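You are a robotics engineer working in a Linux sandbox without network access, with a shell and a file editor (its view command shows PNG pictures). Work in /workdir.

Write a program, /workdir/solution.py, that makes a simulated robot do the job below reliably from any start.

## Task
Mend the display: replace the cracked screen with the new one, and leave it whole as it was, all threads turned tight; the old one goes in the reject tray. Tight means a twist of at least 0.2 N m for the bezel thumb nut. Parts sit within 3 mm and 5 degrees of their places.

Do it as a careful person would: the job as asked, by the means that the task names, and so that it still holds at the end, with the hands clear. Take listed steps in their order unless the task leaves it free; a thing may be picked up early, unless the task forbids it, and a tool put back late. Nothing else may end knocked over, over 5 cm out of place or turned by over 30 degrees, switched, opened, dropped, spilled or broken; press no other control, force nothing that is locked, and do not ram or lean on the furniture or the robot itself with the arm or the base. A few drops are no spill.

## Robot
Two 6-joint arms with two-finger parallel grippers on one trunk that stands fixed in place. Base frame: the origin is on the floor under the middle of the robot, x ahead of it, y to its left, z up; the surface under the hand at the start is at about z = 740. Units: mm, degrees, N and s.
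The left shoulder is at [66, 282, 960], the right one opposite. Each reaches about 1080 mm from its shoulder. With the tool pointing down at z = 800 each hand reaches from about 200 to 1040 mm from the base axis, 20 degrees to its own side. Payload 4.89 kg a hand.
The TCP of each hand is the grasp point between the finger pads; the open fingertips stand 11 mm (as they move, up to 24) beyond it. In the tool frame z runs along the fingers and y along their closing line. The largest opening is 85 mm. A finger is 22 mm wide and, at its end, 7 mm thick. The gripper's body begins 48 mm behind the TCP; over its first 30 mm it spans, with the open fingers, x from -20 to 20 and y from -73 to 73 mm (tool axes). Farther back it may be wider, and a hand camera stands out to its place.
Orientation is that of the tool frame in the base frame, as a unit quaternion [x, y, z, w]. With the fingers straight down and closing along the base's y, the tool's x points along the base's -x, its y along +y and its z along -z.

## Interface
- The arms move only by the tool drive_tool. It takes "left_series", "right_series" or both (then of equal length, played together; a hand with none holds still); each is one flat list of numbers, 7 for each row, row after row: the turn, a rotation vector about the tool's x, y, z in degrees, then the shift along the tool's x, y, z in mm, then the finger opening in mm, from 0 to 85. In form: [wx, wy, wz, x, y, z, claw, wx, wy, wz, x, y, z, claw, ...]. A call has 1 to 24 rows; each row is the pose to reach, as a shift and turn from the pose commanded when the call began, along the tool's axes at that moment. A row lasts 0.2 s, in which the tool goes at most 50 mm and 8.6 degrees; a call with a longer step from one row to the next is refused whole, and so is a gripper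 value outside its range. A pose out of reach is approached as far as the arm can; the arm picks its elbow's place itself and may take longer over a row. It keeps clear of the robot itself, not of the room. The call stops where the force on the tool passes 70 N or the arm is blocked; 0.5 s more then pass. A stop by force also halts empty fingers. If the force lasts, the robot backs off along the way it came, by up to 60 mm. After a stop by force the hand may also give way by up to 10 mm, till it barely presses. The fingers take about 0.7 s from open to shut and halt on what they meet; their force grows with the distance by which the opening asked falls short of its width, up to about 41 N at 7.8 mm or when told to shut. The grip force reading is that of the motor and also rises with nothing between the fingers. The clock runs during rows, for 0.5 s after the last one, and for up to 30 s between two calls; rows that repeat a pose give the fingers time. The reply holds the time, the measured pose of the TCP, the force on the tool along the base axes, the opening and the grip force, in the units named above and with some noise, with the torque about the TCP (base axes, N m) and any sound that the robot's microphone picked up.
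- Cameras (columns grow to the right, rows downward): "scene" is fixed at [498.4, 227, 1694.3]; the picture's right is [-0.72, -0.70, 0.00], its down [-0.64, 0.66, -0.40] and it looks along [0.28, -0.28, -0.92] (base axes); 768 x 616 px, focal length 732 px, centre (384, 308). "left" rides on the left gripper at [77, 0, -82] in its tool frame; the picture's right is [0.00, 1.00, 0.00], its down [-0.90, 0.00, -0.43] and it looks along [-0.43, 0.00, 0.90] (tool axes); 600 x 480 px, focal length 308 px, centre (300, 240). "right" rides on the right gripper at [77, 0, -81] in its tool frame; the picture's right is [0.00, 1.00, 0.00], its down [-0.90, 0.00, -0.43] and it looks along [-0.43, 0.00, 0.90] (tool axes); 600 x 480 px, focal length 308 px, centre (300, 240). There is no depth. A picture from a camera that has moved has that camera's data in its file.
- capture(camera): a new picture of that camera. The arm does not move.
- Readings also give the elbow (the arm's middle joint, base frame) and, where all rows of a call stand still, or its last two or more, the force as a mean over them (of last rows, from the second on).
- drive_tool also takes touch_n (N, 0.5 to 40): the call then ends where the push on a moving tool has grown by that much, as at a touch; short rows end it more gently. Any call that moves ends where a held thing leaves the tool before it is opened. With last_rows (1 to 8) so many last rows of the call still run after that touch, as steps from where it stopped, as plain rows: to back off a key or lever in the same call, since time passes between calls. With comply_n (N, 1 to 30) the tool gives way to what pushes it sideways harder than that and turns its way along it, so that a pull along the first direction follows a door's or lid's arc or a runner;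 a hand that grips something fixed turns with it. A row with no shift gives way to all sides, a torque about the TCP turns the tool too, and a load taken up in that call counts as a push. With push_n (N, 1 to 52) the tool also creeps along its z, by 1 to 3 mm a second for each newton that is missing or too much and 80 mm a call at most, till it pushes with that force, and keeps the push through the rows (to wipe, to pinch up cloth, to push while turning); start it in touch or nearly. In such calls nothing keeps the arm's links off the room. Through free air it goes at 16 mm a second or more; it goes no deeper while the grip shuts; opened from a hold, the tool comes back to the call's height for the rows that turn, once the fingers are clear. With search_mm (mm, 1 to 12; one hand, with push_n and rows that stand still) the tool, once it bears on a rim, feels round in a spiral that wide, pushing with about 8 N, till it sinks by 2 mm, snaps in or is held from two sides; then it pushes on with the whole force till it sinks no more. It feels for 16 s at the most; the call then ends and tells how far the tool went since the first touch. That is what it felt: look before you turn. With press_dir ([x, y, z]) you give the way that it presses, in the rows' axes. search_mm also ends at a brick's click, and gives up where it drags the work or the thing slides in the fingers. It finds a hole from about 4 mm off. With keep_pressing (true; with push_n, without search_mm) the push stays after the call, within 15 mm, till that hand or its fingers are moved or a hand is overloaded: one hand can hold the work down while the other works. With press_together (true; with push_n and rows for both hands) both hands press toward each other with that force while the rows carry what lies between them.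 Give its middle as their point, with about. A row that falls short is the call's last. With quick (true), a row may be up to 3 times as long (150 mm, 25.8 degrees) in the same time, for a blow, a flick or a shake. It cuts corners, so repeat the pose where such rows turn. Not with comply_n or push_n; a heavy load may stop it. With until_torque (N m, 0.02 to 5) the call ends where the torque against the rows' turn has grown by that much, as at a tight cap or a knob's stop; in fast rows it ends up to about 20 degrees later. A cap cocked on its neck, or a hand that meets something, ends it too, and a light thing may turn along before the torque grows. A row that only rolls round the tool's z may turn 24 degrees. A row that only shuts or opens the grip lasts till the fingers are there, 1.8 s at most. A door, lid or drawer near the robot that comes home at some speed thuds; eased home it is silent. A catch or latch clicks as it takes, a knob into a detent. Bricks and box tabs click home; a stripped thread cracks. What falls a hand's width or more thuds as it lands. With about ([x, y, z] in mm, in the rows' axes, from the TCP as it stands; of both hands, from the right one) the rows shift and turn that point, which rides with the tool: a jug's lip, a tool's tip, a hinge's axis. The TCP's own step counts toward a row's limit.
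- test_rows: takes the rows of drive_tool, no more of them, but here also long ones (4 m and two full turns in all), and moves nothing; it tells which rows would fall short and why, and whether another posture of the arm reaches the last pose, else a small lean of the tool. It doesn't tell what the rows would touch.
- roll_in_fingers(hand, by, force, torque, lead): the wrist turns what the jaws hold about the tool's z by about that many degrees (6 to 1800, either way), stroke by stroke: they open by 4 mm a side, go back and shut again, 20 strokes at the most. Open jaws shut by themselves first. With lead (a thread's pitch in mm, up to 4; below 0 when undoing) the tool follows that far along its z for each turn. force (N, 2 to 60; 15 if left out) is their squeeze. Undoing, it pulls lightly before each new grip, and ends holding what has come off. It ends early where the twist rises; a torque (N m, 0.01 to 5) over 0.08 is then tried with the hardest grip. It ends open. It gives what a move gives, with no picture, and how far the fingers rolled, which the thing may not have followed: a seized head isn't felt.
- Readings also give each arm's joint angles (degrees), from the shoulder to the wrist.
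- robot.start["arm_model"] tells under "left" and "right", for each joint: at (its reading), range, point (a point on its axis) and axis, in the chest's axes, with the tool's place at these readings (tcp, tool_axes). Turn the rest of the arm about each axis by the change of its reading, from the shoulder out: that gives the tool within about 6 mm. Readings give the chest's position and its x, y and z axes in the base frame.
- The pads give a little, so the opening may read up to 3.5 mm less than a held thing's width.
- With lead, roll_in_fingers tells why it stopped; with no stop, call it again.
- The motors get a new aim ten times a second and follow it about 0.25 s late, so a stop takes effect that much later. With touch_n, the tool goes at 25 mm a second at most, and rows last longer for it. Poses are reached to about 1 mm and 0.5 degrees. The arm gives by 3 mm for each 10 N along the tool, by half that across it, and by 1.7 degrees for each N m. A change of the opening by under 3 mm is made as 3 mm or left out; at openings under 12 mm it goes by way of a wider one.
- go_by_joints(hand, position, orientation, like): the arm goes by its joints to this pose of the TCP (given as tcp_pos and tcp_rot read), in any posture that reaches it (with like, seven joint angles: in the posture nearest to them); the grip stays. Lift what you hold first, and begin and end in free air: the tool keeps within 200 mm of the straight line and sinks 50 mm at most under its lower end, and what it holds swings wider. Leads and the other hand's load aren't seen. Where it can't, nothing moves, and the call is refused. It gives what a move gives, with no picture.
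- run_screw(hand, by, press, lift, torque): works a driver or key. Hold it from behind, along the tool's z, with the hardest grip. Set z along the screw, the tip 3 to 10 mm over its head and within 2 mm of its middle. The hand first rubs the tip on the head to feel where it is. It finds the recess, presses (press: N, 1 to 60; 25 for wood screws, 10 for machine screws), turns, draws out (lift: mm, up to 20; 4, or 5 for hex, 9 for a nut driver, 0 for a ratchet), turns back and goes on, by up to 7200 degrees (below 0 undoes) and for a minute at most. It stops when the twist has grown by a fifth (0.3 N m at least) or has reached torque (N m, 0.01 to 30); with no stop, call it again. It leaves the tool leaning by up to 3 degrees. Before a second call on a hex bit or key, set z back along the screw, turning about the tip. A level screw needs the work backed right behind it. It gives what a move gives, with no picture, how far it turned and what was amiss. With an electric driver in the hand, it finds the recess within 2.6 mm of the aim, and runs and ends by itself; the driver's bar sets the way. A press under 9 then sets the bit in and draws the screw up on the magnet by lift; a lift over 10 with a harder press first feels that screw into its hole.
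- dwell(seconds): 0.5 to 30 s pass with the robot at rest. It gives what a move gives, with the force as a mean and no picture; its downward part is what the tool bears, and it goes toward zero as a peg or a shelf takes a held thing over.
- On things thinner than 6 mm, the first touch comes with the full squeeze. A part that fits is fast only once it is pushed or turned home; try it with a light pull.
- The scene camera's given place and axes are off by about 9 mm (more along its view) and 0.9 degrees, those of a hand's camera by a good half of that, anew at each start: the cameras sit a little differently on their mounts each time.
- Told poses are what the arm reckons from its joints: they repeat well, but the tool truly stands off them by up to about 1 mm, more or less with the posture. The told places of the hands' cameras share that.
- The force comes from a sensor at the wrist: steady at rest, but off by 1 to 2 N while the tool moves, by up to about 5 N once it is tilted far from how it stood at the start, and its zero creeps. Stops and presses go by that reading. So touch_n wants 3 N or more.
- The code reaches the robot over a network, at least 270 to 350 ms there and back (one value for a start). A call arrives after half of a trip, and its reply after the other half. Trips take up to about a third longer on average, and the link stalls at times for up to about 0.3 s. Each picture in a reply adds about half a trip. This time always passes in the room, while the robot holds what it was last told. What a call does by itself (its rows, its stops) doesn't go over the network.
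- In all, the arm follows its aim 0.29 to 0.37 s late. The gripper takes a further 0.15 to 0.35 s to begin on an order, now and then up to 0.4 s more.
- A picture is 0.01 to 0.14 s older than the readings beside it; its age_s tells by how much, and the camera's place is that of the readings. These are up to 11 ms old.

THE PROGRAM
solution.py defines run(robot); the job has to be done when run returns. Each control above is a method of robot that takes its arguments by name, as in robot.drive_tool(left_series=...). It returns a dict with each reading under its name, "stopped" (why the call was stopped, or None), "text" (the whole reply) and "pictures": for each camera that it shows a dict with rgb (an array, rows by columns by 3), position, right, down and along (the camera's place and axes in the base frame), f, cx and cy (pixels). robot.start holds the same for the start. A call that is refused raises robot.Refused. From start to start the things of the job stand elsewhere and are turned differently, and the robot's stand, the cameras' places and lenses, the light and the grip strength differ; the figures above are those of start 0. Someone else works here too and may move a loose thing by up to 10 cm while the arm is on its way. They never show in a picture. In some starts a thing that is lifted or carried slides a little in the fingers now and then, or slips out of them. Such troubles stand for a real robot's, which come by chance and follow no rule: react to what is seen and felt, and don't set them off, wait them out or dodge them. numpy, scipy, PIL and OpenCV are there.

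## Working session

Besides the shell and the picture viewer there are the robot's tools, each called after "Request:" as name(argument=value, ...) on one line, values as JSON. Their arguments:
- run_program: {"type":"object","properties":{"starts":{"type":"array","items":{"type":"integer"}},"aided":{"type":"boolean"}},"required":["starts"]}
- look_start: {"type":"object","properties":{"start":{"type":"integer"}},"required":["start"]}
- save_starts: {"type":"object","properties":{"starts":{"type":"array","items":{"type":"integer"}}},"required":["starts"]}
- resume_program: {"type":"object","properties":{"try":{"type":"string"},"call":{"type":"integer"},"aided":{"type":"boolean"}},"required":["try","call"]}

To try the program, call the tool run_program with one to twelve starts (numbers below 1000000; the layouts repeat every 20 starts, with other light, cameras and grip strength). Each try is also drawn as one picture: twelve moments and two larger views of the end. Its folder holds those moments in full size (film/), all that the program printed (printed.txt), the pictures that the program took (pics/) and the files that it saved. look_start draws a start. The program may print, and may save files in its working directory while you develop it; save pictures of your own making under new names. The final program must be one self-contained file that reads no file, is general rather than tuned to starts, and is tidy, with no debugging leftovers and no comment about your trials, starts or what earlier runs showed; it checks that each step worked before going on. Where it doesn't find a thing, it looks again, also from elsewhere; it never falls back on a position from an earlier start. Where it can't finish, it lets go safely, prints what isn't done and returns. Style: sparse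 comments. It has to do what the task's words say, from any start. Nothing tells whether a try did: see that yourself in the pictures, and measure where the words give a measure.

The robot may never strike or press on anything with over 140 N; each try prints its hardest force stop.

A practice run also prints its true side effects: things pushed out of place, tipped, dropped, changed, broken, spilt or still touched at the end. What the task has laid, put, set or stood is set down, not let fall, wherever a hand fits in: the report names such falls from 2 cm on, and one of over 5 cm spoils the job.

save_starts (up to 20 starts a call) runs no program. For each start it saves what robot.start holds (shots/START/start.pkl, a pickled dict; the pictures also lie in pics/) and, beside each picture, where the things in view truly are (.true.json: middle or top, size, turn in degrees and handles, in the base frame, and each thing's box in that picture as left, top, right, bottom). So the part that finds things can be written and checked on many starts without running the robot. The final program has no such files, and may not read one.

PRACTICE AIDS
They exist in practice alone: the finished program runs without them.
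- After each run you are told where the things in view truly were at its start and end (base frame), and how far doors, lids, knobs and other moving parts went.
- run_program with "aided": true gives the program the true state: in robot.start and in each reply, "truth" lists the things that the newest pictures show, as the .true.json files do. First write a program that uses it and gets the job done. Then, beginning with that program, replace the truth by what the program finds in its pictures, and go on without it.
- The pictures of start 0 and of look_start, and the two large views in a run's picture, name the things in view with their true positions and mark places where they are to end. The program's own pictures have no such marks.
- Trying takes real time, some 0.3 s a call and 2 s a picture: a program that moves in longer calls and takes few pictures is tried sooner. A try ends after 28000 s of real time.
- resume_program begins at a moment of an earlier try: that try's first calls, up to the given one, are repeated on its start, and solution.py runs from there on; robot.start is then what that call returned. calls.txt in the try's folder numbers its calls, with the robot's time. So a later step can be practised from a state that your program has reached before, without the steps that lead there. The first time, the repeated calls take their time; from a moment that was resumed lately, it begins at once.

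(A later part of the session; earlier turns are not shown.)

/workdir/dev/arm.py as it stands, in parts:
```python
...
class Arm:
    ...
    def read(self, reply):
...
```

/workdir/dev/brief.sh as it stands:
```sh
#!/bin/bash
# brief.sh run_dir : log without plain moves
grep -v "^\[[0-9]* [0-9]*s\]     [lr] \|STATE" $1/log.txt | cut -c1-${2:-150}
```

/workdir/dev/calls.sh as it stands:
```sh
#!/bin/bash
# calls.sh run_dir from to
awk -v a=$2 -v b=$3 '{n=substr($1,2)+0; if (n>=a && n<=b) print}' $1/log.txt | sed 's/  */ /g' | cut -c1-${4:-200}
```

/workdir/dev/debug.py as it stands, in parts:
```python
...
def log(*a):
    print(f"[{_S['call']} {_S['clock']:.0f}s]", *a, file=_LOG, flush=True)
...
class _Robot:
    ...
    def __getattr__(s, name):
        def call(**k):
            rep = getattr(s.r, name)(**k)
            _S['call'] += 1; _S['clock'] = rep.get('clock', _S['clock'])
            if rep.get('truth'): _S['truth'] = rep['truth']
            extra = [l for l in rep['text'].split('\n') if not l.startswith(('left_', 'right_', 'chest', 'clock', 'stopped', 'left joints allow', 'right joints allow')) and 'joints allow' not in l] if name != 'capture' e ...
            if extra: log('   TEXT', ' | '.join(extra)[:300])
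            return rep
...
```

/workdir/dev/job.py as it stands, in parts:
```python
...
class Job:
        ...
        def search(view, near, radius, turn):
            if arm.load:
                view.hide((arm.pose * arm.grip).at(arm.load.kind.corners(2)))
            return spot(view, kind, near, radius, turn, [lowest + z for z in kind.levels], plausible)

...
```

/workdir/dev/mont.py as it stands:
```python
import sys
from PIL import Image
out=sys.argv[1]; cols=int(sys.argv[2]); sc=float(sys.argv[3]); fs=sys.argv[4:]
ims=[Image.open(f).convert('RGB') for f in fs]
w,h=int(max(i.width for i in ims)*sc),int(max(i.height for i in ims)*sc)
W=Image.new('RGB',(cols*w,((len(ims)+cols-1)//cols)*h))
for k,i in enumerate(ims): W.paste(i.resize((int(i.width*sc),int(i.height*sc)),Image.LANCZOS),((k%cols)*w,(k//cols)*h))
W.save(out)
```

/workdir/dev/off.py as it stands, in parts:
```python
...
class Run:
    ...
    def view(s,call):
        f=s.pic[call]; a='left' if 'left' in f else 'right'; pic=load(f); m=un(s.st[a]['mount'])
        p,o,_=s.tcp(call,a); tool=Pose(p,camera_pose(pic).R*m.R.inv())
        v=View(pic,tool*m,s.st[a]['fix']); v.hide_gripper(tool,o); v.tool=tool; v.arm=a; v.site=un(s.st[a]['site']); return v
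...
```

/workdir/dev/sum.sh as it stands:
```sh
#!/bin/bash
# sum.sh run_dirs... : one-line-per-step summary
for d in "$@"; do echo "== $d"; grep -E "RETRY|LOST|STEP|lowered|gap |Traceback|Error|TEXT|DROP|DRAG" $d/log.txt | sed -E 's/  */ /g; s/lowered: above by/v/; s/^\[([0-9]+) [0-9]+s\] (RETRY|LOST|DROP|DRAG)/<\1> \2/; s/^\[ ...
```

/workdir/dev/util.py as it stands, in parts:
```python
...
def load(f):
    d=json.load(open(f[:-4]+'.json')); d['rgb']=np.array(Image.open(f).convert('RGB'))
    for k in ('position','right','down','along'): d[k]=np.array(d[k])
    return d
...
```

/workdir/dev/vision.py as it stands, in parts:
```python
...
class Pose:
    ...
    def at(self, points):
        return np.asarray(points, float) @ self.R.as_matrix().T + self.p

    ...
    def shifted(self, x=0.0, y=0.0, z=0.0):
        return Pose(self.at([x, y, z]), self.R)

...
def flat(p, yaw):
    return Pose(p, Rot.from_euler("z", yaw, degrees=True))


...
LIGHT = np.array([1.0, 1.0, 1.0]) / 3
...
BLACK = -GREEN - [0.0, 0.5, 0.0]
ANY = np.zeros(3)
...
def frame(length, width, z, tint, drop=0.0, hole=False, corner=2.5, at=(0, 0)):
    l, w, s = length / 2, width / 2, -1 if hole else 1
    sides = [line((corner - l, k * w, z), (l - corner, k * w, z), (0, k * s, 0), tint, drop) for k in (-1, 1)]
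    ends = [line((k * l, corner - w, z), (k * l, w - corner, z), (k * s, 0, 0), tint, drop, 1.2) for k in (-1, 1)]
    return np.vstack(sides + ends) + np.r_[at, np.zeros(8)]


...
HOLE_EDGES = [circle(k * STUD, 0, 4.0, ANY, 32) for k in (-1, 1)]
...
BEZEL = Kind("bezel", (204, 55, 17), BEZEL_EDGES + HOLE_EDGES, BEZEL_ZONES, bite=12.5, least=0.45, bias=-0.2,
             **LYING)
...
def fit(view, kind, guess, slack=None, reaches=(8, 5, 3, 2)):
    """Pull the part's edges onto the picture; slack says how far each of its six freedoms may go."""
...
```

Request:
run_program(starts=[14,5,8], aided=true)

```text
start 14: the program ran to its end; ended at 825 s after 401 calls; force stops 0; side effects: none; picture: runs/013_start14/film.png
truly, at the start (base frame, mm): new screen middle [803.0, -235.0, 763.0], turned -90.0 degrees; display window middle [863.0, 25.0, 779.0], turned -90.0 degrees; display bezel middle [863.0, 25.0, 777.0], turned -90.0 degrees; bezel thumb nut middle [863.0, 109.0, 796.0], turned -90.0 degrees; bezel thumb nut middle [863.0, -59.0, 796.0], turned -90.0 degrees; cracked screen middle [863.0, 25.0, 772.0], turned -90.0 degrees; reject tray top [943.0, -235.0, 754.0], turned -90.0 degrees; display housing middle [863.0, 25.0, 774.0], turned -90.0 degrees; reject tray middle [943.0, -235.0, 763.0], turned -90.0 degrees
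truly, at the end (base frame, mm): new screen middle [812.0, -235.0, 763.0], turned -91.0 degrees; display window middle [878.0, 275.0, 761.0], turned -91.0 degrees; display bezel middle [947.0, 276.0, 767.0], turned -90.0 degrees; bezel thumb nut middle [795.0, 109.0, 760.0], turned 177.0 degrees; bezel thumb nut middle [794.0, -59.0, 760.0], turned -32.0 degrees; cracked screen middle [951.0, -236.0, 758.0], turned -91.0 degrees; reject tray top [951.0, -237.0, 754.0], turned -91.0 degrees; reject tray middle [951.0, -237.0, 763.0], turned -91.0 degrees; display housing middle [876.0, 23.0, 774.0], turned -90.0 degrees; display work board middle [915.0, 24.0, 766.0], turned -90.0 degrees
Setback: the bezel slipped out of the fingers.
Setback: the bezel slipped out of the fingers.
Setback: the fingers missed the bezel.
Setback: the left arm was stopped: it fell short.
Setback: the window slipped out of the fingers.
Setback: the window slipped out of the fingers.
Setback: the cracked screen slipped out of the fingers.
Setback: the right arm was stopped: it fell short.
Setback: the right arm was stopped: it fell short.
Setback: the right arm was stopped: it fell short.
Setback: the right arm was stopped: it fell short.
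Setback: the cracked screen slipped out of the fingers.
Setback: the right arm was stopped: it fell short.
Setback: the right arm was stopped: it fell short.
Setback: the right arm was stopped: it fell short.
Setback: the housing does not show clearly.
Setback: the housing does not show clearly.
Setback: the housing does not show clearly.
Setback: the housing does not show clearly.
Setback: the housing does not show clearly.
Setback: the housing does not show clearly.
Setback: the housing does not show clearly.
Setback: the housing does not show clearly.
Setback: the housing does not show clearly.
Setback: the housing does not show clearly.
Giving up. 
Not done: put the new screen in; put the window back; put the bezel back.
sim 825.3 real 1077 calls 401

start 5: the program ran to its end; ended at 1096 s after 534 calls; force stops 0; side effects: none; picture: runs/013_start5/film.png
truly, at the start (base frame, mm): new screen middle [703.0, -185.0, 763.0], turned -90.0 degrees; display window middle [763.0, 75.0, 779.0], turned -90.0 degrees; display bezel middle [763.0, 75.0, 777.0], turned -90.0 degrees; bezel thumb nut middle [763.0, 159.0, 796.0], turned -90.0 degrees; bezel thumb nut middle [763.0, -9.0, 796.0], turned -90.0 degrees; cracked screen middle [763.0, 75.0, 772.0], turned -90.0 degrees; reject tray top [843.0, -185.0, 754.0], turned -90.0 degrees; reject tray middle [843.0, -185.0, 763.0], turned -90.0 degrees; display housing middle [763.0, 75.0, 774.0], turned -90.0 degrees; display work board middle [803.0, 75.0, 766.0], turned -90.0 degrees
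truly, at the end (base frame, mm): new screen middle [764.0, 75.0, 772.0], turned -90.0 degrees; display window middle [764.0, 74.0, 779.0], turned -90.0 degrees; display bezel middle [764.0, 74.0, 777.0], turned -90.0 degrees; bezel thumb nut middle [683.0, 159.0, 760.0], turned 175.0 degrees; bezel thumb nut middle [683.0, -9.0, 760.0], turned -36.0 degrees; cracked screen middle [843.0, -185.0, 758.0], turned -90.0 degrees; reject tray top [843.0, -185.0, 754.0], turned -90.0 degrees; reject tray middle [843.0, -185.0, 763.0], turned -90.0 degrees; display housing middle [764.0, 75.0, 774.0], turned -90.0 degrees; display work board middle [803.0, 75.0, 766.0], turned -90.0 degrees
Setback: the window slipped out of the fingers.
Setback: the window slipped out of the fingers.
Setback: the cracked screen slipped out of the fingers.
Setback: the fingers met something beside the cracked screen.
Setback: the fingers missed the cracked screen.
Setback: the cracked screen slipped out of the fingers.
Setback: the new screen slipped out of the fingers.
Setback: the new screen slipped out of the fingers.
Setback: the window slipped out of the fingers.
Setback: the window does not lie in its seat.
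Setback: the window slipped out of the fingers.
Setback: the bezel slipped out of the fingers.
The display is mended.
sim 1095.7 real 1461 calls 534

start 8: the program ran to its end; ended at 983 s after 490 calls; force stops 1, the hardest at 70 N; side effects: none; picture: runs/013_start8/film.png
truly, at the start (base frame, mm): new screen middle [603.0, -185.0, 763.0], turned -90.0 degrees; display window middle [663.0, 75.0, 779.0], turned -90.0 degrees; display bezel middle [663.0, 75.0, 777.0], turned -90.0 degrees; bezel thumb nut middle [663.0, 159.0, 796.0], turned -90.0 degrees; bezel thumb nut middle [663.0, -9.0, 796.0], turned -90.0 degrees; cracked screen middle [663.0, 75.0, 772.0], turned -90.0 degrees; reject tray top [743.0, -185.0, 754.0], turned -90.0 degrees; display housing middle [663.0, 75.0, 774.0], turned -90.0 degrees; display work board middle [703.0, 75.0, 766.0], turned -90.0 degrees; reject tray middle [743.0, -185.0, 763.0], turned -90.0 degrees; display leaflet middle [983.0, 75.0, 873.0], turned -90.0 degrees
truly, at the end (base frame, mm): new screen middle [664.0, 75.0, 772.0], turned -90.0 degrees; display window middle [664.0, 75.0, 779.0], turned -90.0 degrees; display bezel middle [663.0, 76.0, 777.0], turned -90.0 degrees; bezel thumb nut middle [583.0, 158.0, 760.0], turned 177.0 degrees; bezel thumb nut middle [558.0, -21.0, 760.0], turned -51.0 degrees; cracked screen middle [743.0, -186.0, 758.0], turned -86.0 degrees; reject tray top [743.0, -185.0, 754.0], turned -90.0 degrees; reject tray middle [743.0, -185.0, 763.0], turned -90.0 degrees; display housing middle [664.0, 75.0, 774.0], turned -90.0 degrees; display work board middle [703.0, 75.0, 766.0], turned -90.0 degrees
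Setback: the bezel slipped out of the fingers.
Setback: the bezel slipped out of the fingers.
Setback: the window slipped out of the fingers.
Setback: the window slipped out of the fingers.
Setback: the cracked screen slipped out of the fingers.
Setback: the fingers met something beside the cracked screen.
Setback: the fingers missed the cracked screen.
Setback: the cracked screen slipped out of the fingers.
Setback: the window slipped out of the fingers.
Setback: the window slipped out of the fingers.
Setback: the bezel slipped out of the fingers.
Setback: the bezel slipped out of the fingers.
The display is mended.
sim 983.0 real 1302 calls 490
```

```bash
cd /workdir; cat > dev/drops.py <<'EOF'
import sys,re
for d in sys.argv[1:]:
    print('==',d); L=[re.sub(' +',' ',l.strip()) for l in open(d+'/log.txt')]; want=None
    for l in L:
        c=l[1:].split(' ')[0]
        if 'DROP' in l: want=l.split('DROP ')[1]; print(c,'DROP',want,end=' -> '); key=want.split(' [')[0].split()[-1]
        elif want and f'spot {key}' in l and 'held' not in l: print(l.split('spot ')[1].replace(key,'')[:150]); want=None
        elif 'DRAG' in l or 'RETRY' in l and 'slipped' not in l: print('      ',c,l.split('] ',1)[1][:110])
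        elif 'STEP' in l and want: print(); want=None
EOF
python dev/drops.py runs/013_start*; bash dev/sum.sh runs/013_start5 runs/013_start8 | sed -E 's/<[0-9]+> (RETRY|DROP|LOST|DRAG)[^|v]*//g' | cut -c1-600
```

```text
== runs/013_start14
150 DROP bezel [-0. 17. 73.] ->  #49 [863.4 43.8 806.0] yaw 90.55 tilt 5.20 sup 0.73 TRUE [863.0, 43.0, 799.0] yaw -89.0 tilt 5 z [782.0, 816.0]
166 DROP bezel [-0. 49. 82.] ->  #49 [862.6 72.2 796.6] yaw 90.58 tilt 15.79 sup 0.45 TRUE [863.0, 76.0, 781.0] yaw -88.0 tilt 6 z [762.0, 799.0]
       176 RETRY the fingers missed the bezel
       178 RETRY the left arm was stopped: it fell short
213 DROP window [12. 8. 61.] ->  #2 [874.7 32.9 785.3] yaw 89.21 tilt 0.12 sup 1.00 TRUE [875.0, 33.0, 783.0] yaw -91.0 tilt 0 z [781.0, 786.0]
230 DROP window [ 1. 183. 60.] ->  #2 [864.1 208.9 760.9] yaw 89.55 tilt 6.00 sup 1.00 TRUE [864.0, 209.0, 759.0] yaw -90.0 tilt 6 z [750.0, 768.0]
268 DROP cracked screen [ 12. -12. 70.] ->  #2 [875.4 12.8 783.1] yaw 263.62 tilt 7.20 sup 0.96 TRUE [875.0, 13.0, 780.0] yaw -96.0 tilt 7 z [768.0, 792.0]
       277 RETRY the right arm was stopped: it fell short
       284 RETRY the right arm was stopped: it fell short
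       291 RETRY the right arm was stopped: it fell short
       298 RETRY the right arm was stopped: it fell short
316 DROP cracked screen [ 9. -44. 75.] ->  #49 [875.3 -9.5 774.9] yaw 257.38 tilt 10.52 sup 0.62 TRUE [875.0, -18.0, 790.0] yaw -102.0 tilt 17 z [768.0, 813.0]
       326 RETRY the right arm was stopped: it fell short
       334 RETRY the right arm was stopped: it fell short
       362 RETRY the right arm was stopped: it fell short
       382 RETRY the housing does not show clearly
       384 RETRY the housing does not show clearly
       386 RETRY the housing does not show clearly
       388 RETRY the housing does not show clearly
       390 RETRY the housing does not show clearly
       392 RETRY the housing does not show clearly
       394 RETRY the housing does not show clearly
       396 RETRY the housing does not show clearly
       398 RETRY the housing does not show clearly
       400 RETRY the housing does not show clearly
== runs/013_start5
175 DROP window [ 0. 187. 58.] ->  #2 [763.2 260.0 762.1] yaw 89.77 tilt 6.11 sup 1.00 TRUE [764.0, 261.0, 759.0] yaw -90.0 tilt 6 z [750.0, 769.0]
191 DROP window [ 2. 251. 39.] ->  #1 [764.5 325.4 764.3] yaw 89.85 tilt 0.22 sup 1.00 TRUE [765.0, 326.0, 761.0] yaw -90.0 tilt 0 z [759.0, 764.0]
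228 DROP cracked screen [ 0. -58. 65.] ->  #49 [754.7 35.7 765.0] yaw 269.72 tilt 32.53 sup 0.61 TRUE [770.0, 28.0, 791.0] yaw -94.0 tilt 18 z [768.0, 815.0]
       235 DRAG cracked screen [754.7 35.7 765.0] yaw 269.72 tilt 32.53 sup 0.61
       247 RETRY the fingers met something beside the cracked screen
       252 DRAG cracked screen [818.7 29.6 758.3] yaw 274.94 tilt 0.00 sup 0.99
       264 RETRY the fingers missed the cracked screen
281 DROP cracked screen [ 90. -144. 44.] ->  #2 [853.1 -52.3 772.9] yaw 270.01 tilt 14.74 sup 0.94 TRUE [854.0, -54.0, 770.0] yaw -90.0 tilt 15 z [750.0, 790.0]
329 DROP new screen [ 0. -106. 65.] ->  #10 [773.8 -56.6 784.2] yaw 270.42 tilt 24.32 sup 0.99 TRUE [774.0, -56.0, 781.0] yaw -89.0 tilt 26 z [750.0, 813.0]
349 DROP new screen [ 0. -132. 65.] ->  #2 [761.3 -66.3 782.1] yaw 270.45 tilt 20.62 sup 0.99 TRUE [762.0, -66.0, 779.0] yaw -90.0 tilt 24 z [750.0, 808.0]
399 DROP window [ 1. 107. 60.] ->  #6 [755.9 190.1 785.5] yaw 92.30 tilt 27.59 sup 1.00 TRUE [757.0, 191.0, 783.0] yaw -87.0 tilt 29 z [750.0, 815.0]
       437 RETRY the window does not lie in its seat
504 DROP bezel [ -0. 149. 73.] ->  #49 [763.8 224.9 789.9] yaw 89.42 tilt 11.51 sup 0.67 TRUE [764.0, 224.0, 781.0] yaw -90.0 tilt 11 z [752.0, 809.0]
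== runs/013_start8
149 DROP bezel [ -0. 168. 73.] ->  #49 [663.1 242.6 782.9] yaw 89.97 tilt 8.92 sup 0.58 TRUE [663.0, 242.0, 775.0] yaw -90.0 tilt 8 z [751.0, 798.0]
165 DROP bezel [ 39. 207. 71.] ->  #49 [702.4 281.7 776.0] yaw 90.10 tilt 0.26 sup 0.57 TRUE [702.0, 282.0, 767.0] yaw -90.0 tilt 0 z [759.0, 776.0]
201 DROP window [ 0. 31. 61.] ->  #1 [664.6 107.0 792.4] yaw 91.74 tilt 9.74 sup 1.00 TRUE [665.0, 108.0, 791.0] yaw -88.0 tilt 10 z [777.0, 804.0]
217 DROP window [ 2. 118. 59.] ->  #2 [662.1 197.0 783.0] yaw 92.88 tilt 24.00 sup 0.99 TRUE [662.0, 198.0, 781.0] yaw -87.0 tilt 27 z [750.0, 812.0]
254 DROP cracked screen [ -0. -86. 65.] ->  #1 None TRUE [612.0, -44.0, 758.0] yaw -67.0 tilt 11 z [750.0, 767.0] near [663.4 -10.8 814.6] yaw 270.28 tilt 0.00
       268 RETRY the fingers met something beside the cracked screen
       273 DRAG cracked screen [611.7 -43.4 762.0] yaw 292.59 tilt 11.71 sup 1.00
       288 RETRY the fingers missed the cracked screen
305 DROP cracked screen [ 78. -259. 43.] ->  #2 [743.3 -184.5 761.3] yaw 273.60 tilt 0.67 sup 0.99 TRUE [743.0, -186.0, 758.0] yaw -86.0 tilt 0 z [754.0, 763.0]
376 DROP window [ 1. 138. 61.] ->  #1 [661.5 214.2 779.5] yaw 90.04 tilt 21.20 sup 1.00 TRUE [662.0, 214.0, 777.0] yaw -90.0 tilt 23 z [750.0, 804.0]
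396 DROP window [ -0. 151. 61.] ->  #2 [663.1 226.9 768.8] yaw 89.71 tilt 4.58 sup 1.00 TRUE [663.0, 227.0, 766.0] yaw -90.0 tilt 4 z [759.0, 774.0]
440 DROP bezel [ 37. 232. 64.] ->  #49 [700.6 307.3 775.8] yaw 90.12 tilt 1.73 sup 0.56 TRUE [700.0, 308.0, 767.0] yaw -90.0 tilt 0 z [759.0, 776.0]
459 DROP bezel [ 1. 48. 73.] ->  #2 [664.6 125.2 789.7] yaw 92.24 tilt 5.27 sup 0.73 TRUE [664.0, 125.0, 781.0] yaw -88.0 tilt 6 z [762.0, 799.0]
== runs/013_start5
| l | r | r.off v 0.58 | l.off v -0.12 | l.park bezel 35 v 0.32 | l.park window -48 v -0.1 | r.reject v 0.16 | r.refit new screen v 12.05 v -0.05 | l.refit window v 4.14 v 4.14 v 2.34 v 3.8 v 3.6 v 3.2 v -0.2 | l.refit bezel v 0.59 
== runs/013_start8
| l | r | r.off v 0.58 | l.off v 0.28 | l.park bezel 35 v 0.2 | l.park window -48 v -0.39 | r.reject | r.refit new screen TEXT stops so far: 1, the hardest at 70 N TEXT stops so far: 1, the hardest at 70 N TEXT stops so far: 1, the hardest at 70 N TEXT stops so far: 1, the hardest at 70 N TEXT stops so far: 1, the hardest at 70 N TEXT stops so far: 1, the hardest at 70 N TEXT stops so far: 1, the hardest at 70 N TEXT stops so far: 1, the hardest at 70 N TEXT stops so far: 1, the hardest at 70 N TEXT stops so far: 1, the hardest at 70 N TEXT stops so far: 1, the hardest at 70 N TEXT stops so fa
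```

```bash
cd /workdir; sed -i "s/and 'joints allow' not in l\]/and 'joints allow' not in l and 'stops so far' not in l]/" dev/debug.py; bash dev/calls.sh runs/013_start14 166 180 210; echo; grep -n "hardest" runs/013_start8/log.txt | head -1; bash dev/calls.sh runs/013_start8 260 296 200 | grep -v TEXT
```

```text
[166 392s] l 4 {'touch_n': 6} claw 0 tcp [862.9 73.8 838.2] err [-0.48 0.07 0.24] h 90.5 tilt 0.4 F [ 0.1 -0.5 -0.3] M [ 0.09 -0.01 0.01] open 54.8 
[166 392s] DROP bezel [-0. 49. 82.]
[167 394s] l 1 claw 59 tcp [862.9 73.8 838.2] err [-0.48 0.07 0.24] h 90.5 tilt 0.3 F [-0.04 -0.32 0.08] M [ 0.1 -0.03 0.02] open 58.7 
[167 394s] LOST [862.9 73.8 838.2] 58.7 None
[167 394s] RETRY the bezel slipped out of the fingers
[168 395s] l 1 claw 70.7 tcp [862.9 73.8 838.2] err [-0.48 0.07 0.24] h 90.5 tilt 0.3 F [-0.05 -0.31 0.17] M [ 0.03 -0.06 0. ] open 70.8 
[169 397s] l 5 claw 70.7 tcp [862.8 74.1 863.2] err [-0.58 0.37 0.24] h 90.5 tilt 0.4 F [-0.15 -0.08 -0.17] M [0.02 0.03 0. ] open 70.8 
[170 399s] l 3 claw 85 tcp [862.8 73.7 891. ] err [-0.55 0.04 0.04] h 90.4 tilt 0.1 F [-0.31 -0.03 0.13] M [0.04 0.03 0. ] open 85.1 
[171 399s] spot bezel #49 [862.6 72.2 796.6] yaw 90.58 tilt 15.79 sup 0.45 TRUE [863.0, 76.0, 781.0] yaw -88.0 tilt 6 z [762.0, 799.0] 
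[171 399s] level bezel NOT LEVEL
[172 403s] l 4 claw 69 tcp [855.2 69.3 835.5] err [-0.24 -0.48 0.12] h 90.4 tilt 0.1 F [ 0.45 -0.11 0.46] M [-0.02 0. 0.03] open 69.3 
[173 405s] l 3 {'touch_n': 5} claw 69 tcp [855.3 70.2 824. ] err [-0.14 0.42 0.73] h 88.9 tilt 15.9 F [-0.3 0.6 0.2] M [-0.05 -0.01 -0.03] open 69.3 
[174 407s] l 7 {'touch_n': 5} claw 69 tcp [860.5 71.8 803.9] err [-0.23 0.25 0.36] h 88.8 tilt 15.9 F [0.3 0.8 0.2] M [-0.08 0.05 -0.05] open 69.3 
[175 409s] l 3 claw 69 tcp [860.4 71.8 803.8] err [-0.33 0.25 0.26] h 88.8 tilt 15.9 F [-0.03 0.75 0.44] M [-0.07 0.01 -0.04] open 69.3 
[176 412s] l 1 claw 0 tcp [853.7 70.9 806.3] err [0. 0. 0.] h 89.1 tilt 14.5 F [-13.99 2.82 5.39] M [-0.07 0.7 0.07] open 13.6 it fell short
[176 412s] RETRY the fingers missed the bezel
[177 415s] l 1 claw 25.6 tcp [849.5 70.6 803.7] err [-4.2 -0.3 -2.6] h 90.2 tilt 13.4 F [-0.05 0.53 0.69] M [-0.09 0.11 -0.03] open 25.5 
[178 417s] l 5 claw 25.6 tcp [860. 71.7 828.9] err [0. 0. 0.] h 89.0 tilt 15.7 F [ 0.01 0.71 -0.47] M [-0.07 0.03 -0.07] open 25.5 it fell short
[178 417s] RETRY the left arm was stopped: it fell short
[179 418s] l 3 claw 25.6 tcp [859.8 71.7 834.6] err [-0.2 0. -0.78] h 89.0 tilt 15.7 F [ 0.18 1.02 -0.41] M [-0.12 0.04 -0.07] open 25.5 
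[180 420s] l 4 claw 85 tcp [862.6 71.8 856.1] err [ 0.01 -0.37 -0.53] h 90.7 tilt 0.3 F [-0.65 -0.11 -0.04] M [ 0.01 -0.02 0. ] open 84.7 

358:[288 602s]    TEXT stops so far: 1, the hardest at 70 N
[260 550s] r 8 claw 85 tcp [662.9 -10.6 874.8] err [-0.48 0.25 0.16] h 270.2 tilt 0.2 F [-0.07 0.65 0.1 ] M [-0.06 -0.03 0. ] open 85.1 
[261 550s] spot screen #1 None TRUE [612.0, -44.0, 758.0] yaw -67.0 tilt 11 z [750.0, 767.0] near [663.4 -10.8 814.6] yaw 270.28 tilt 0.00
[262 552s] r 4 claw 85 tcp [663.2 -10.9 929.1] err [-0.18 -0.05 0.42] h 270.2 tilt 0.2 F [0.07 0.55 0.37] M [-0.15 0.01 -0.01] open 85.1 
[263 552s] spot screen #2 [611.2 -43.6 760.1] yaw 292.47 tilt 10.16 sup 1.00 TRUE [612.0, -44.0, 758.0] yaw -67.0 tilt 11 z [750.0, 767.0] 
[264 556s] r 6 claw 85 tcp [611.2 -43.7 836.1] err [-0. -0.05 0.42] h 292.4 tilt 0.0 F [ 0.04 0.05 -0.08] M [ 0. -0.03 0.01] open 85.1 
[265 556s] spot screen #1 [611.6 -43.1 761.9] yaw 292.61 tilt 11.37 sup 1.00 TRUE [612.0, -44.0, 758.0] yaw -67.0 tilt 11 z [750.0, 767.0] 
[265 556s] level screen NOT LEVEL
[266 558s] r 3 claw 56 tcp [606.4 -45.3 835.9] err [0.2 0.24 0.22] h 292.5 tilt 0.1 F [-0.12 0.63 0.58] M [-0.14 -0.01 0.01] open 56.0 
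[267 560s] r 9 {'touch_n': 5} claw 56 tcp [606.1 -46. 791.9] err [-0.1 -0.46 0.64] h 292.4 tilt 11.3 F [0.5 1.1 0.6] M [-0.18 0.08 -0.01] open 56.0 
[268 563s] r 5 {'touch_n': 5} claw 56 tcp [608.8 -44.3 780.6] err [0.61 0.36 0.14] h 292.4 tilt 11.4 F [-0.5 0.1 1.9] M [-0.02 -0.03 0.02] open 56.0 stopped in row 5 (right hand): the force on the too
[268 563s] RETRY the fingers met something beside the cracked screen
[269 564s] r 4 claw 56 tcp [608.7 -44.7 834.7] err [ 0.51 -0.04 -0.98] h 292.4 tilt 11.3 F [0.25 0.23 0.2 ] M [-0.06 0.14 0.01] open 56.0 
[270 567s] r 8 claw 85 tcp [ 743.3 -184.7 885.4] err [ 0.19 -0.01 -0.29] h 270.1 tilt 0.2 F [0.28 0.17 0.34] M [-0.1 0.07 0. ] open 85.1 
[271 567s] spot tray #1 [743.1 -185.0 775.7] yaw 90.07 tilt 0.00 sup 1.00 TRUE [743.0, -185.0, 763.0] yaw -90.0 tilt 0 z [750.0, 776.0] 
[272 570s] r 8 claw 85 tcp [612.1 -43.4 835.5] err [ 0.51 -0.26 -0.18] h 292.7 tilt 0.1 F [0.15 0.16 0.02] M [0.03 0.04 0. ] open 85.1 
[273 570s] spot screen #1 [611.7 -43.4 762.0] yaw 292.59 tilt 11.71 sup 1.00 TRUE [612.0, -44.0, 758.0] yaw -67.0 tilt 11 z [750.0, 767.0] 
[273 570s] level screen NOT LEVEL
[273 570s] DRAG cracked screen [611.7 -43.4 762.0] yaw 292.59 tilt 11.71 sup 1.00
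[274 573s] r 3 claw 20 tcp [612.2 -43.5 835.6] err [ 0.54 -0.14 -0.08] h 292.7 tilt 0.1 F [ 0.44 -0.21 0.16] M [0.07 0.03 0.01] open 20.4 
[275 577s] r 19 {'touch_n': 3.5} claw 20 tcp [612.1 -43.5 789.9] err [ 0.44 -0.14 0. ] h 292.7 tilt 0.1 F [-0.1 0.9 1.3] M [-0.12 -0.06 0.02] open 20.4 stopped in row 18 (right hand): the force on the
[276 581s] r 12 {'push_n': 4.0} claw 20 tcp [586.4 -53.5 782.8] err [0. 0. 0.] h 292.7 tilt 0.3 F [1.6 1.3 3.5] M [ 0.08 -0.03 0. ] open 20.7 it fell short
[277 583s] r 5 claw 20 tcp [585.4 -54.3 806.2] err [-0.41 -0.18 -0.4 ] h 292.7 tilt 0.1 F [ 0. 0.15 -0.29] M [-0.02 -0.05 -0.02] open 20.4 
[278 584s] r 3 claw 20 tcp [585.5 -54. 835.6] err [-0.23 0.15 -0.08] h 292.6 tilt 0.1 F [-0.36 0.28 0.46] M [-0.02 -0.04 -0.02] open 20.4 
[279 586s] r 3 claw 85 tcp [611.5 -42.8 835.2] err [-0.16 0.56 -0.48] h 292.6 tilt 0.2 F [0.33 0.33 0.13] M [-0.01 0.02 -0.01] open 85.1 
[280 586s] spot screen #2 [598.6 -48.3 758.0] yaw 292.53 tilt 0.49 sup 0.94 TRUE [599.0, -49.0, 754.0] yaw -67.0 tilt 0 z [750.0, 759.0] 
[280 586s] level screen [598.7 -48.5 758.7] yaw 292.59 tilt 0.00 sup 0.94
[281 589s] r 3 claw 56 tcp [598.1 -48.5 835. ] err [-0.61 -0.04 -0.68] h 292.6 tilt 0.2 F [-0.05 0.07 -0.2 ] M [0.03 0.02 0.01] open 56.3 
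[282 592s] r 10 {'touch_n': 5} claw 56 tcp [598.5 -48.2 788.3] err [-0.21 0.26 -0.3 ] h 292.6 tilt 0.2 F [-0.3 0.2 0.5] M [-0.04 -0.06 0.02] open 56.3 
[283 594s] r 5 {'touch_n': 5} claw 56 tcp [599. -48.1 776.3] err [0.29 0.36 1.7 ] h 292.6 tilt 0.2 F [-0.9 0.1 4.4] M [-0.01 -0.2 0.01] open 56.3 
[284 595s] r 3 claw 56 tcp [599.5 -47.9 776. ] err [0.79 0.56 2.59] h 292.6 tilt 0.4 F [-0.17 -0.23 6.04] M [ 0.08 -0.24 0.03] open 56.8 
[285 597s] r 3 claw 56 tcp [599.9 -47.7 775.7] err [1.19 0.76 3.27] h 292.6 tilt 0.7 F [0.2 0. 7.48] M [ 0.15 -0.25 0.01] open 57.1 
[286 598s] r 3 claw 56 tcp [599.9 -47.7 775.7] err [1.19 0.76 4.04] h 292.6 tilt 0.7 F [0.3 0.03 7.52] M [ 0.18 -0.32 0.01] open 57.1 
[287 600s] r 3 claw 56 tcp [599.9 -47.7 775.7] err [1.19 0.76 4.04] h 292.6 tilt 0.7 F [0.3 0.02 7.5 ] M [ 0.12 -0.26 0.02] open 57.1 
[288 602s] r 1 claw 0 tcp [598.6 -48. 782.7] err [0. 0. 0.] h 292.7 tilt 0.1 F [-2.24 -1.01 16.25] M [ 0.07 -0.03 -0.01] open 0.0 stopped in row 1 (right hand): the force on the tool passed its limit 
[288 602s] RETRY the fingers missed the cracked screen
[289 603s] r 1 claw 12.0 tcp [598.6 -48. 783.1] err [0. 0. 0.4] h 292.7 tilt 0.0 F [-0.22 -0.38 0.94] M [ 0. -0.01 0.02] open 12.0 
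[290 605s] r 5 claw 12.0 tcp [598.8 -48.1 807.6] err [ 0.2 -0.1 -0.1] h 292.7 tilt 0.0 F [ 0.01 0.06 -0.42] M [-0.02 -0.03 0.01] open 12.0 
[291 607s] r 3 claw 12.0 tcp [598.4 -48.1 835.5] err [-0.24 -0.08 -0.18] h 292.7 tilt 0.1 F [0.04 0.09 0.18] M [-0.04 0.07 0. ] open 12.0 
[292 609s] r 8 claw 85 tcp [ 743.3 -185.5 885.9] err [ 0.18 -0.53 0.21] h 269.9 tilt 0.1 F [ 0.19 -0.35 0.33] M [ 0. -0.01 -0.01] open 85.1 
[293 609s] spot tray #1 [743.2 -185.0 775.7] yaw 90.09 tilt 0.00 sup 1.00 TRUE [743.0, -185.0, 763.0] yaw -90.0 tilt 0 z [750.0, 776.0] 
[294 612s] r 8 claw 85 tcp [598.5 -48.2 835.1] err [-0.21 0.26 -0.58] h 292.6 tilt 0.1 F [-0.2 0.12 0.05] M [ 0.03 -0.09 0.01] open 85.1 
[295 612s] spot screen #2 [607.6 -44.3 758.0] yaw 292.95 tilt 0.17 sup 0.99 TRUE [608.0, -45.0, 754.0] yaw -67.0 tilt 0 z [750.0, 759.0] 
[295 612s] level screen [607.6 -44.5 758.7] yaw 292.96 tilt 0.00 sup 1.00
[296 615s] r 3 claw 56 tcp [617.8 -68.7 835.6] err [ 0.02 -0.3 -0.08] h 293.2 tilt 0.1 F [-0.23 0.44 -0.06] M [-0.15 -0.11 0.01] open 56.3 
```

```bash
cd /workdir; bash dev/brief.sh runs/013_start5 170 | awk '{n=substr($1,2)+0; if (n>=228 && n<=236) print}' | sed 's/  */ /g' | grep spot; bash dev/brief.sh runs/013_start14 170 | awk '{n=substr($1,2)+0; if (n>=316 && n<=324) print}' | sed 's/  */ /g'| grep spot; python dev/mont.py /tmp/m.png 3 0.9 runs/013_start14/fit_0171_*.jpg runs/013_start14/fit_0155_*.jpg runs/013_start8/fit_0154_*.jpg runs/013_start8/fit_0170_*.jpg  runs/013_start5/fit_0235_*.jpg runs/013_start14/fit_0323_*.jpg
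```

```text
[233 521s] spot tray #1 [842.6 -185.2 775.3] yaw 90.02 tilt 0.00 sup 1.00 TRUE [843.0, -185.0, 763.0] yaw -90.0 tilt 0 z [750.0, 776.0] 
[235 524s] spot screen #49 [754.7 35.7 765.0] yaw 269.72 tilt 32.53 sup 0.61 TRUE [770.0, 28.0, 791.0] yaw -94.0 tilt 18 z [768.0, 815.0] 
[321 686s] spot tray #1 [950.7 -238.0 775.2] yaw 89.35 tilt 0.00 sup 1.00 TRUE [951.0, -237.0, 763.0] yaw -91.0 tilt 0 z [750.0, 776.0] 
[323 690s] spot screen #49 [875.3 -9.5 774.9] yaw 257.38 tilt 10.52 sup 0.62 TRUE [875.0, -18.0, 790.0] yaw -102.0 tilt 17 z [768.0, 813.0] 
```

View /tmp/m.png

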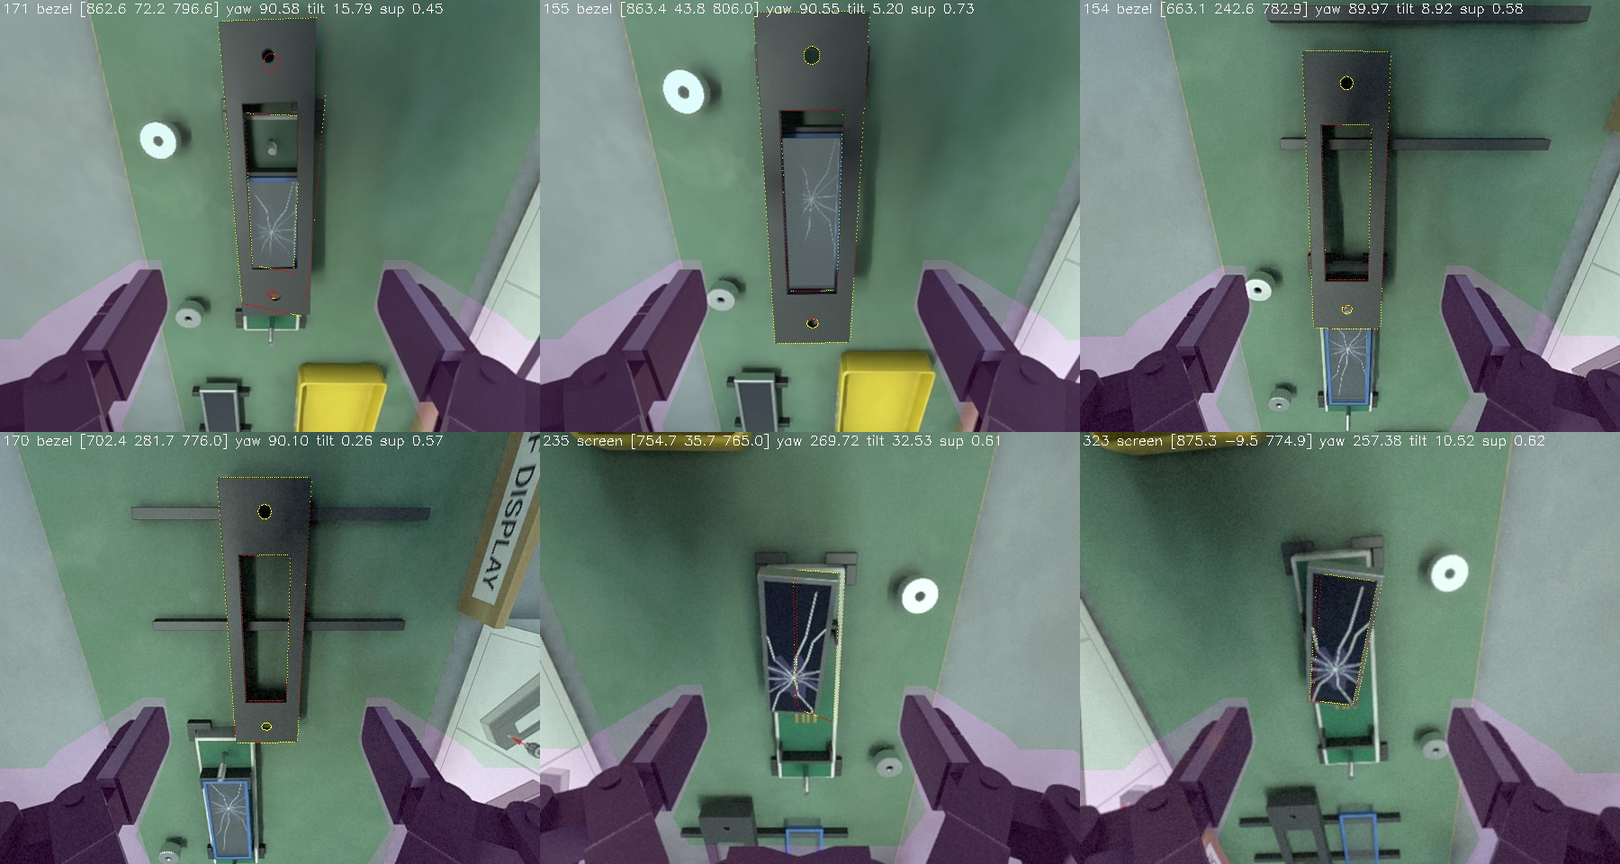

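```bash
cd /workdir; cat > dev/cases.py <<'EOF'
"""collect (run, call, kind, last pose, truth, logged pose) for close looks at loose flat parts"""
exec(open('/workdir/dev/off.py').read())
import ast
cases=[]
for d in sys.argv[1:]:
    R=Run(d); dropped=False
    for i,(c,l) in enumerate(R.log):
        if 'LOST' in l: dropped=True
        if 'STEP' in l: dropped=False
        m=re.search(r'spot (bezel|window|screen) #',l)
        if m and 'TRUE' in l and c in R.pic and not any(' grip [' in x for cc,x in R.log[i:i+3] if cc==c):
            T=l.split('TRUE')[1]; t=np.array(ast.literal_eval(re.search(r'(\[.*?\])',T).group(1))); yaw=float(T.split('yaw')[1].split()[0]); tilt=float(T.split('tilt')[1].split()[0])
            cases.append((d,c,m.group(1),t,yaw,tilt,dropped))
pickle.dump(cases,open('/tmp/cases.pkl','wb')); print(len(cases),sum(c[-1] for c in cases))
EOF
python dev/cases.py runs/012_start* runs/013_start*; cat > dev/t26.py <<'EOF'
exec(open('/workdir/dev/off.py').read())
cases=[c for c in pickle.load(open('/tmp/cases.pkl','rb')) if c[2]=='bezel']; runs={}
out_=frame(204.6,55.6,0,BLACK,15.3)
V={'old':[out_,frame(117,34,0,-LIGHT,3,hole=True)],'any0':[out_,frame(117,34,0,ANY,hole=True)],'any3':[out_,frame(117,34,0,ANY,3,hole=True)],'none':[out_],
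   'allany':[frame(204.6,55.6,0,ANY,15.3),frame(117,34,0,ANY,hole=True)]}
res={k:[] for k in V}
for d,c,k,t,yaw,tilt,dr in cases:
    R=runs.get(d) or Run(d); runs[d]=R; v=R.view(c)
    for k,E in V.items():
        BEZEL.edges=np.vstack(E+HOLE_EDGES)
        fs=[fit(v,BEZEL,Pose(t,flat(t,yaw).R*Rot.from_rotvec([r,p,0],degrees=True)).shifted(z=8.5)) for r,p in ([(0,0)] if tilt<1 else [(tilt*np.cos(a),tilt*np.sin(a)) for a in np.arange(8)*np.pi/4])]
        f=max(fs,key=lambda f:f.support); res[k].append([f.support,*(f.at([0,0,-8.5])-t),f.tilt-tilt])
for k,r in res.items():
    r=np.array(r); print(k,len(r),np.percentile(r[:,0],[0,10,25,50]),'mean',r[:,1:].mean(0),'sd',r[:,1:].std(0),'max',abs(r[:,1:]).max(0))
EOF
python dev/t26.py
```

```text
165 68
old 36 [0.5  0.55 0.57 0.69] mean [ 0.17 -0.22  0.41  0.29] sd [0.46 0.58 0.57 0.39] max [1.11 1.24 1.51 1.77]
any0 36 [0.69 0.71 0.73 0.75] mean [ 0.19 -0.23  0.4   0.37] sd [0.46 0.59 0.71 0.24] max [1.05 1.22 1.5  1.41]
any3 36 [0.68 0.69 0.71 0.74] mean [ 0.18 -0.21  0.42  0.3 ] sd [0.46 0.58 0.6  0.39] max [1.11 1.23 1.55 1.75]
none 36 [0.54 0.59 0.62 0.66] mean [ 0.27 -0.3   0.67  0.45] sd [0.44 0.63 0.84 0.48] max [1.16 1.38 2.57 1.77]
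allany 36 [0.83 0.88 0.9  0.92] mean [ 0.07 -0.26  0.04  0.46] sd [0.46 0.59 0.62 0.24] max [1.03 1.5  1.43 1.46]
```

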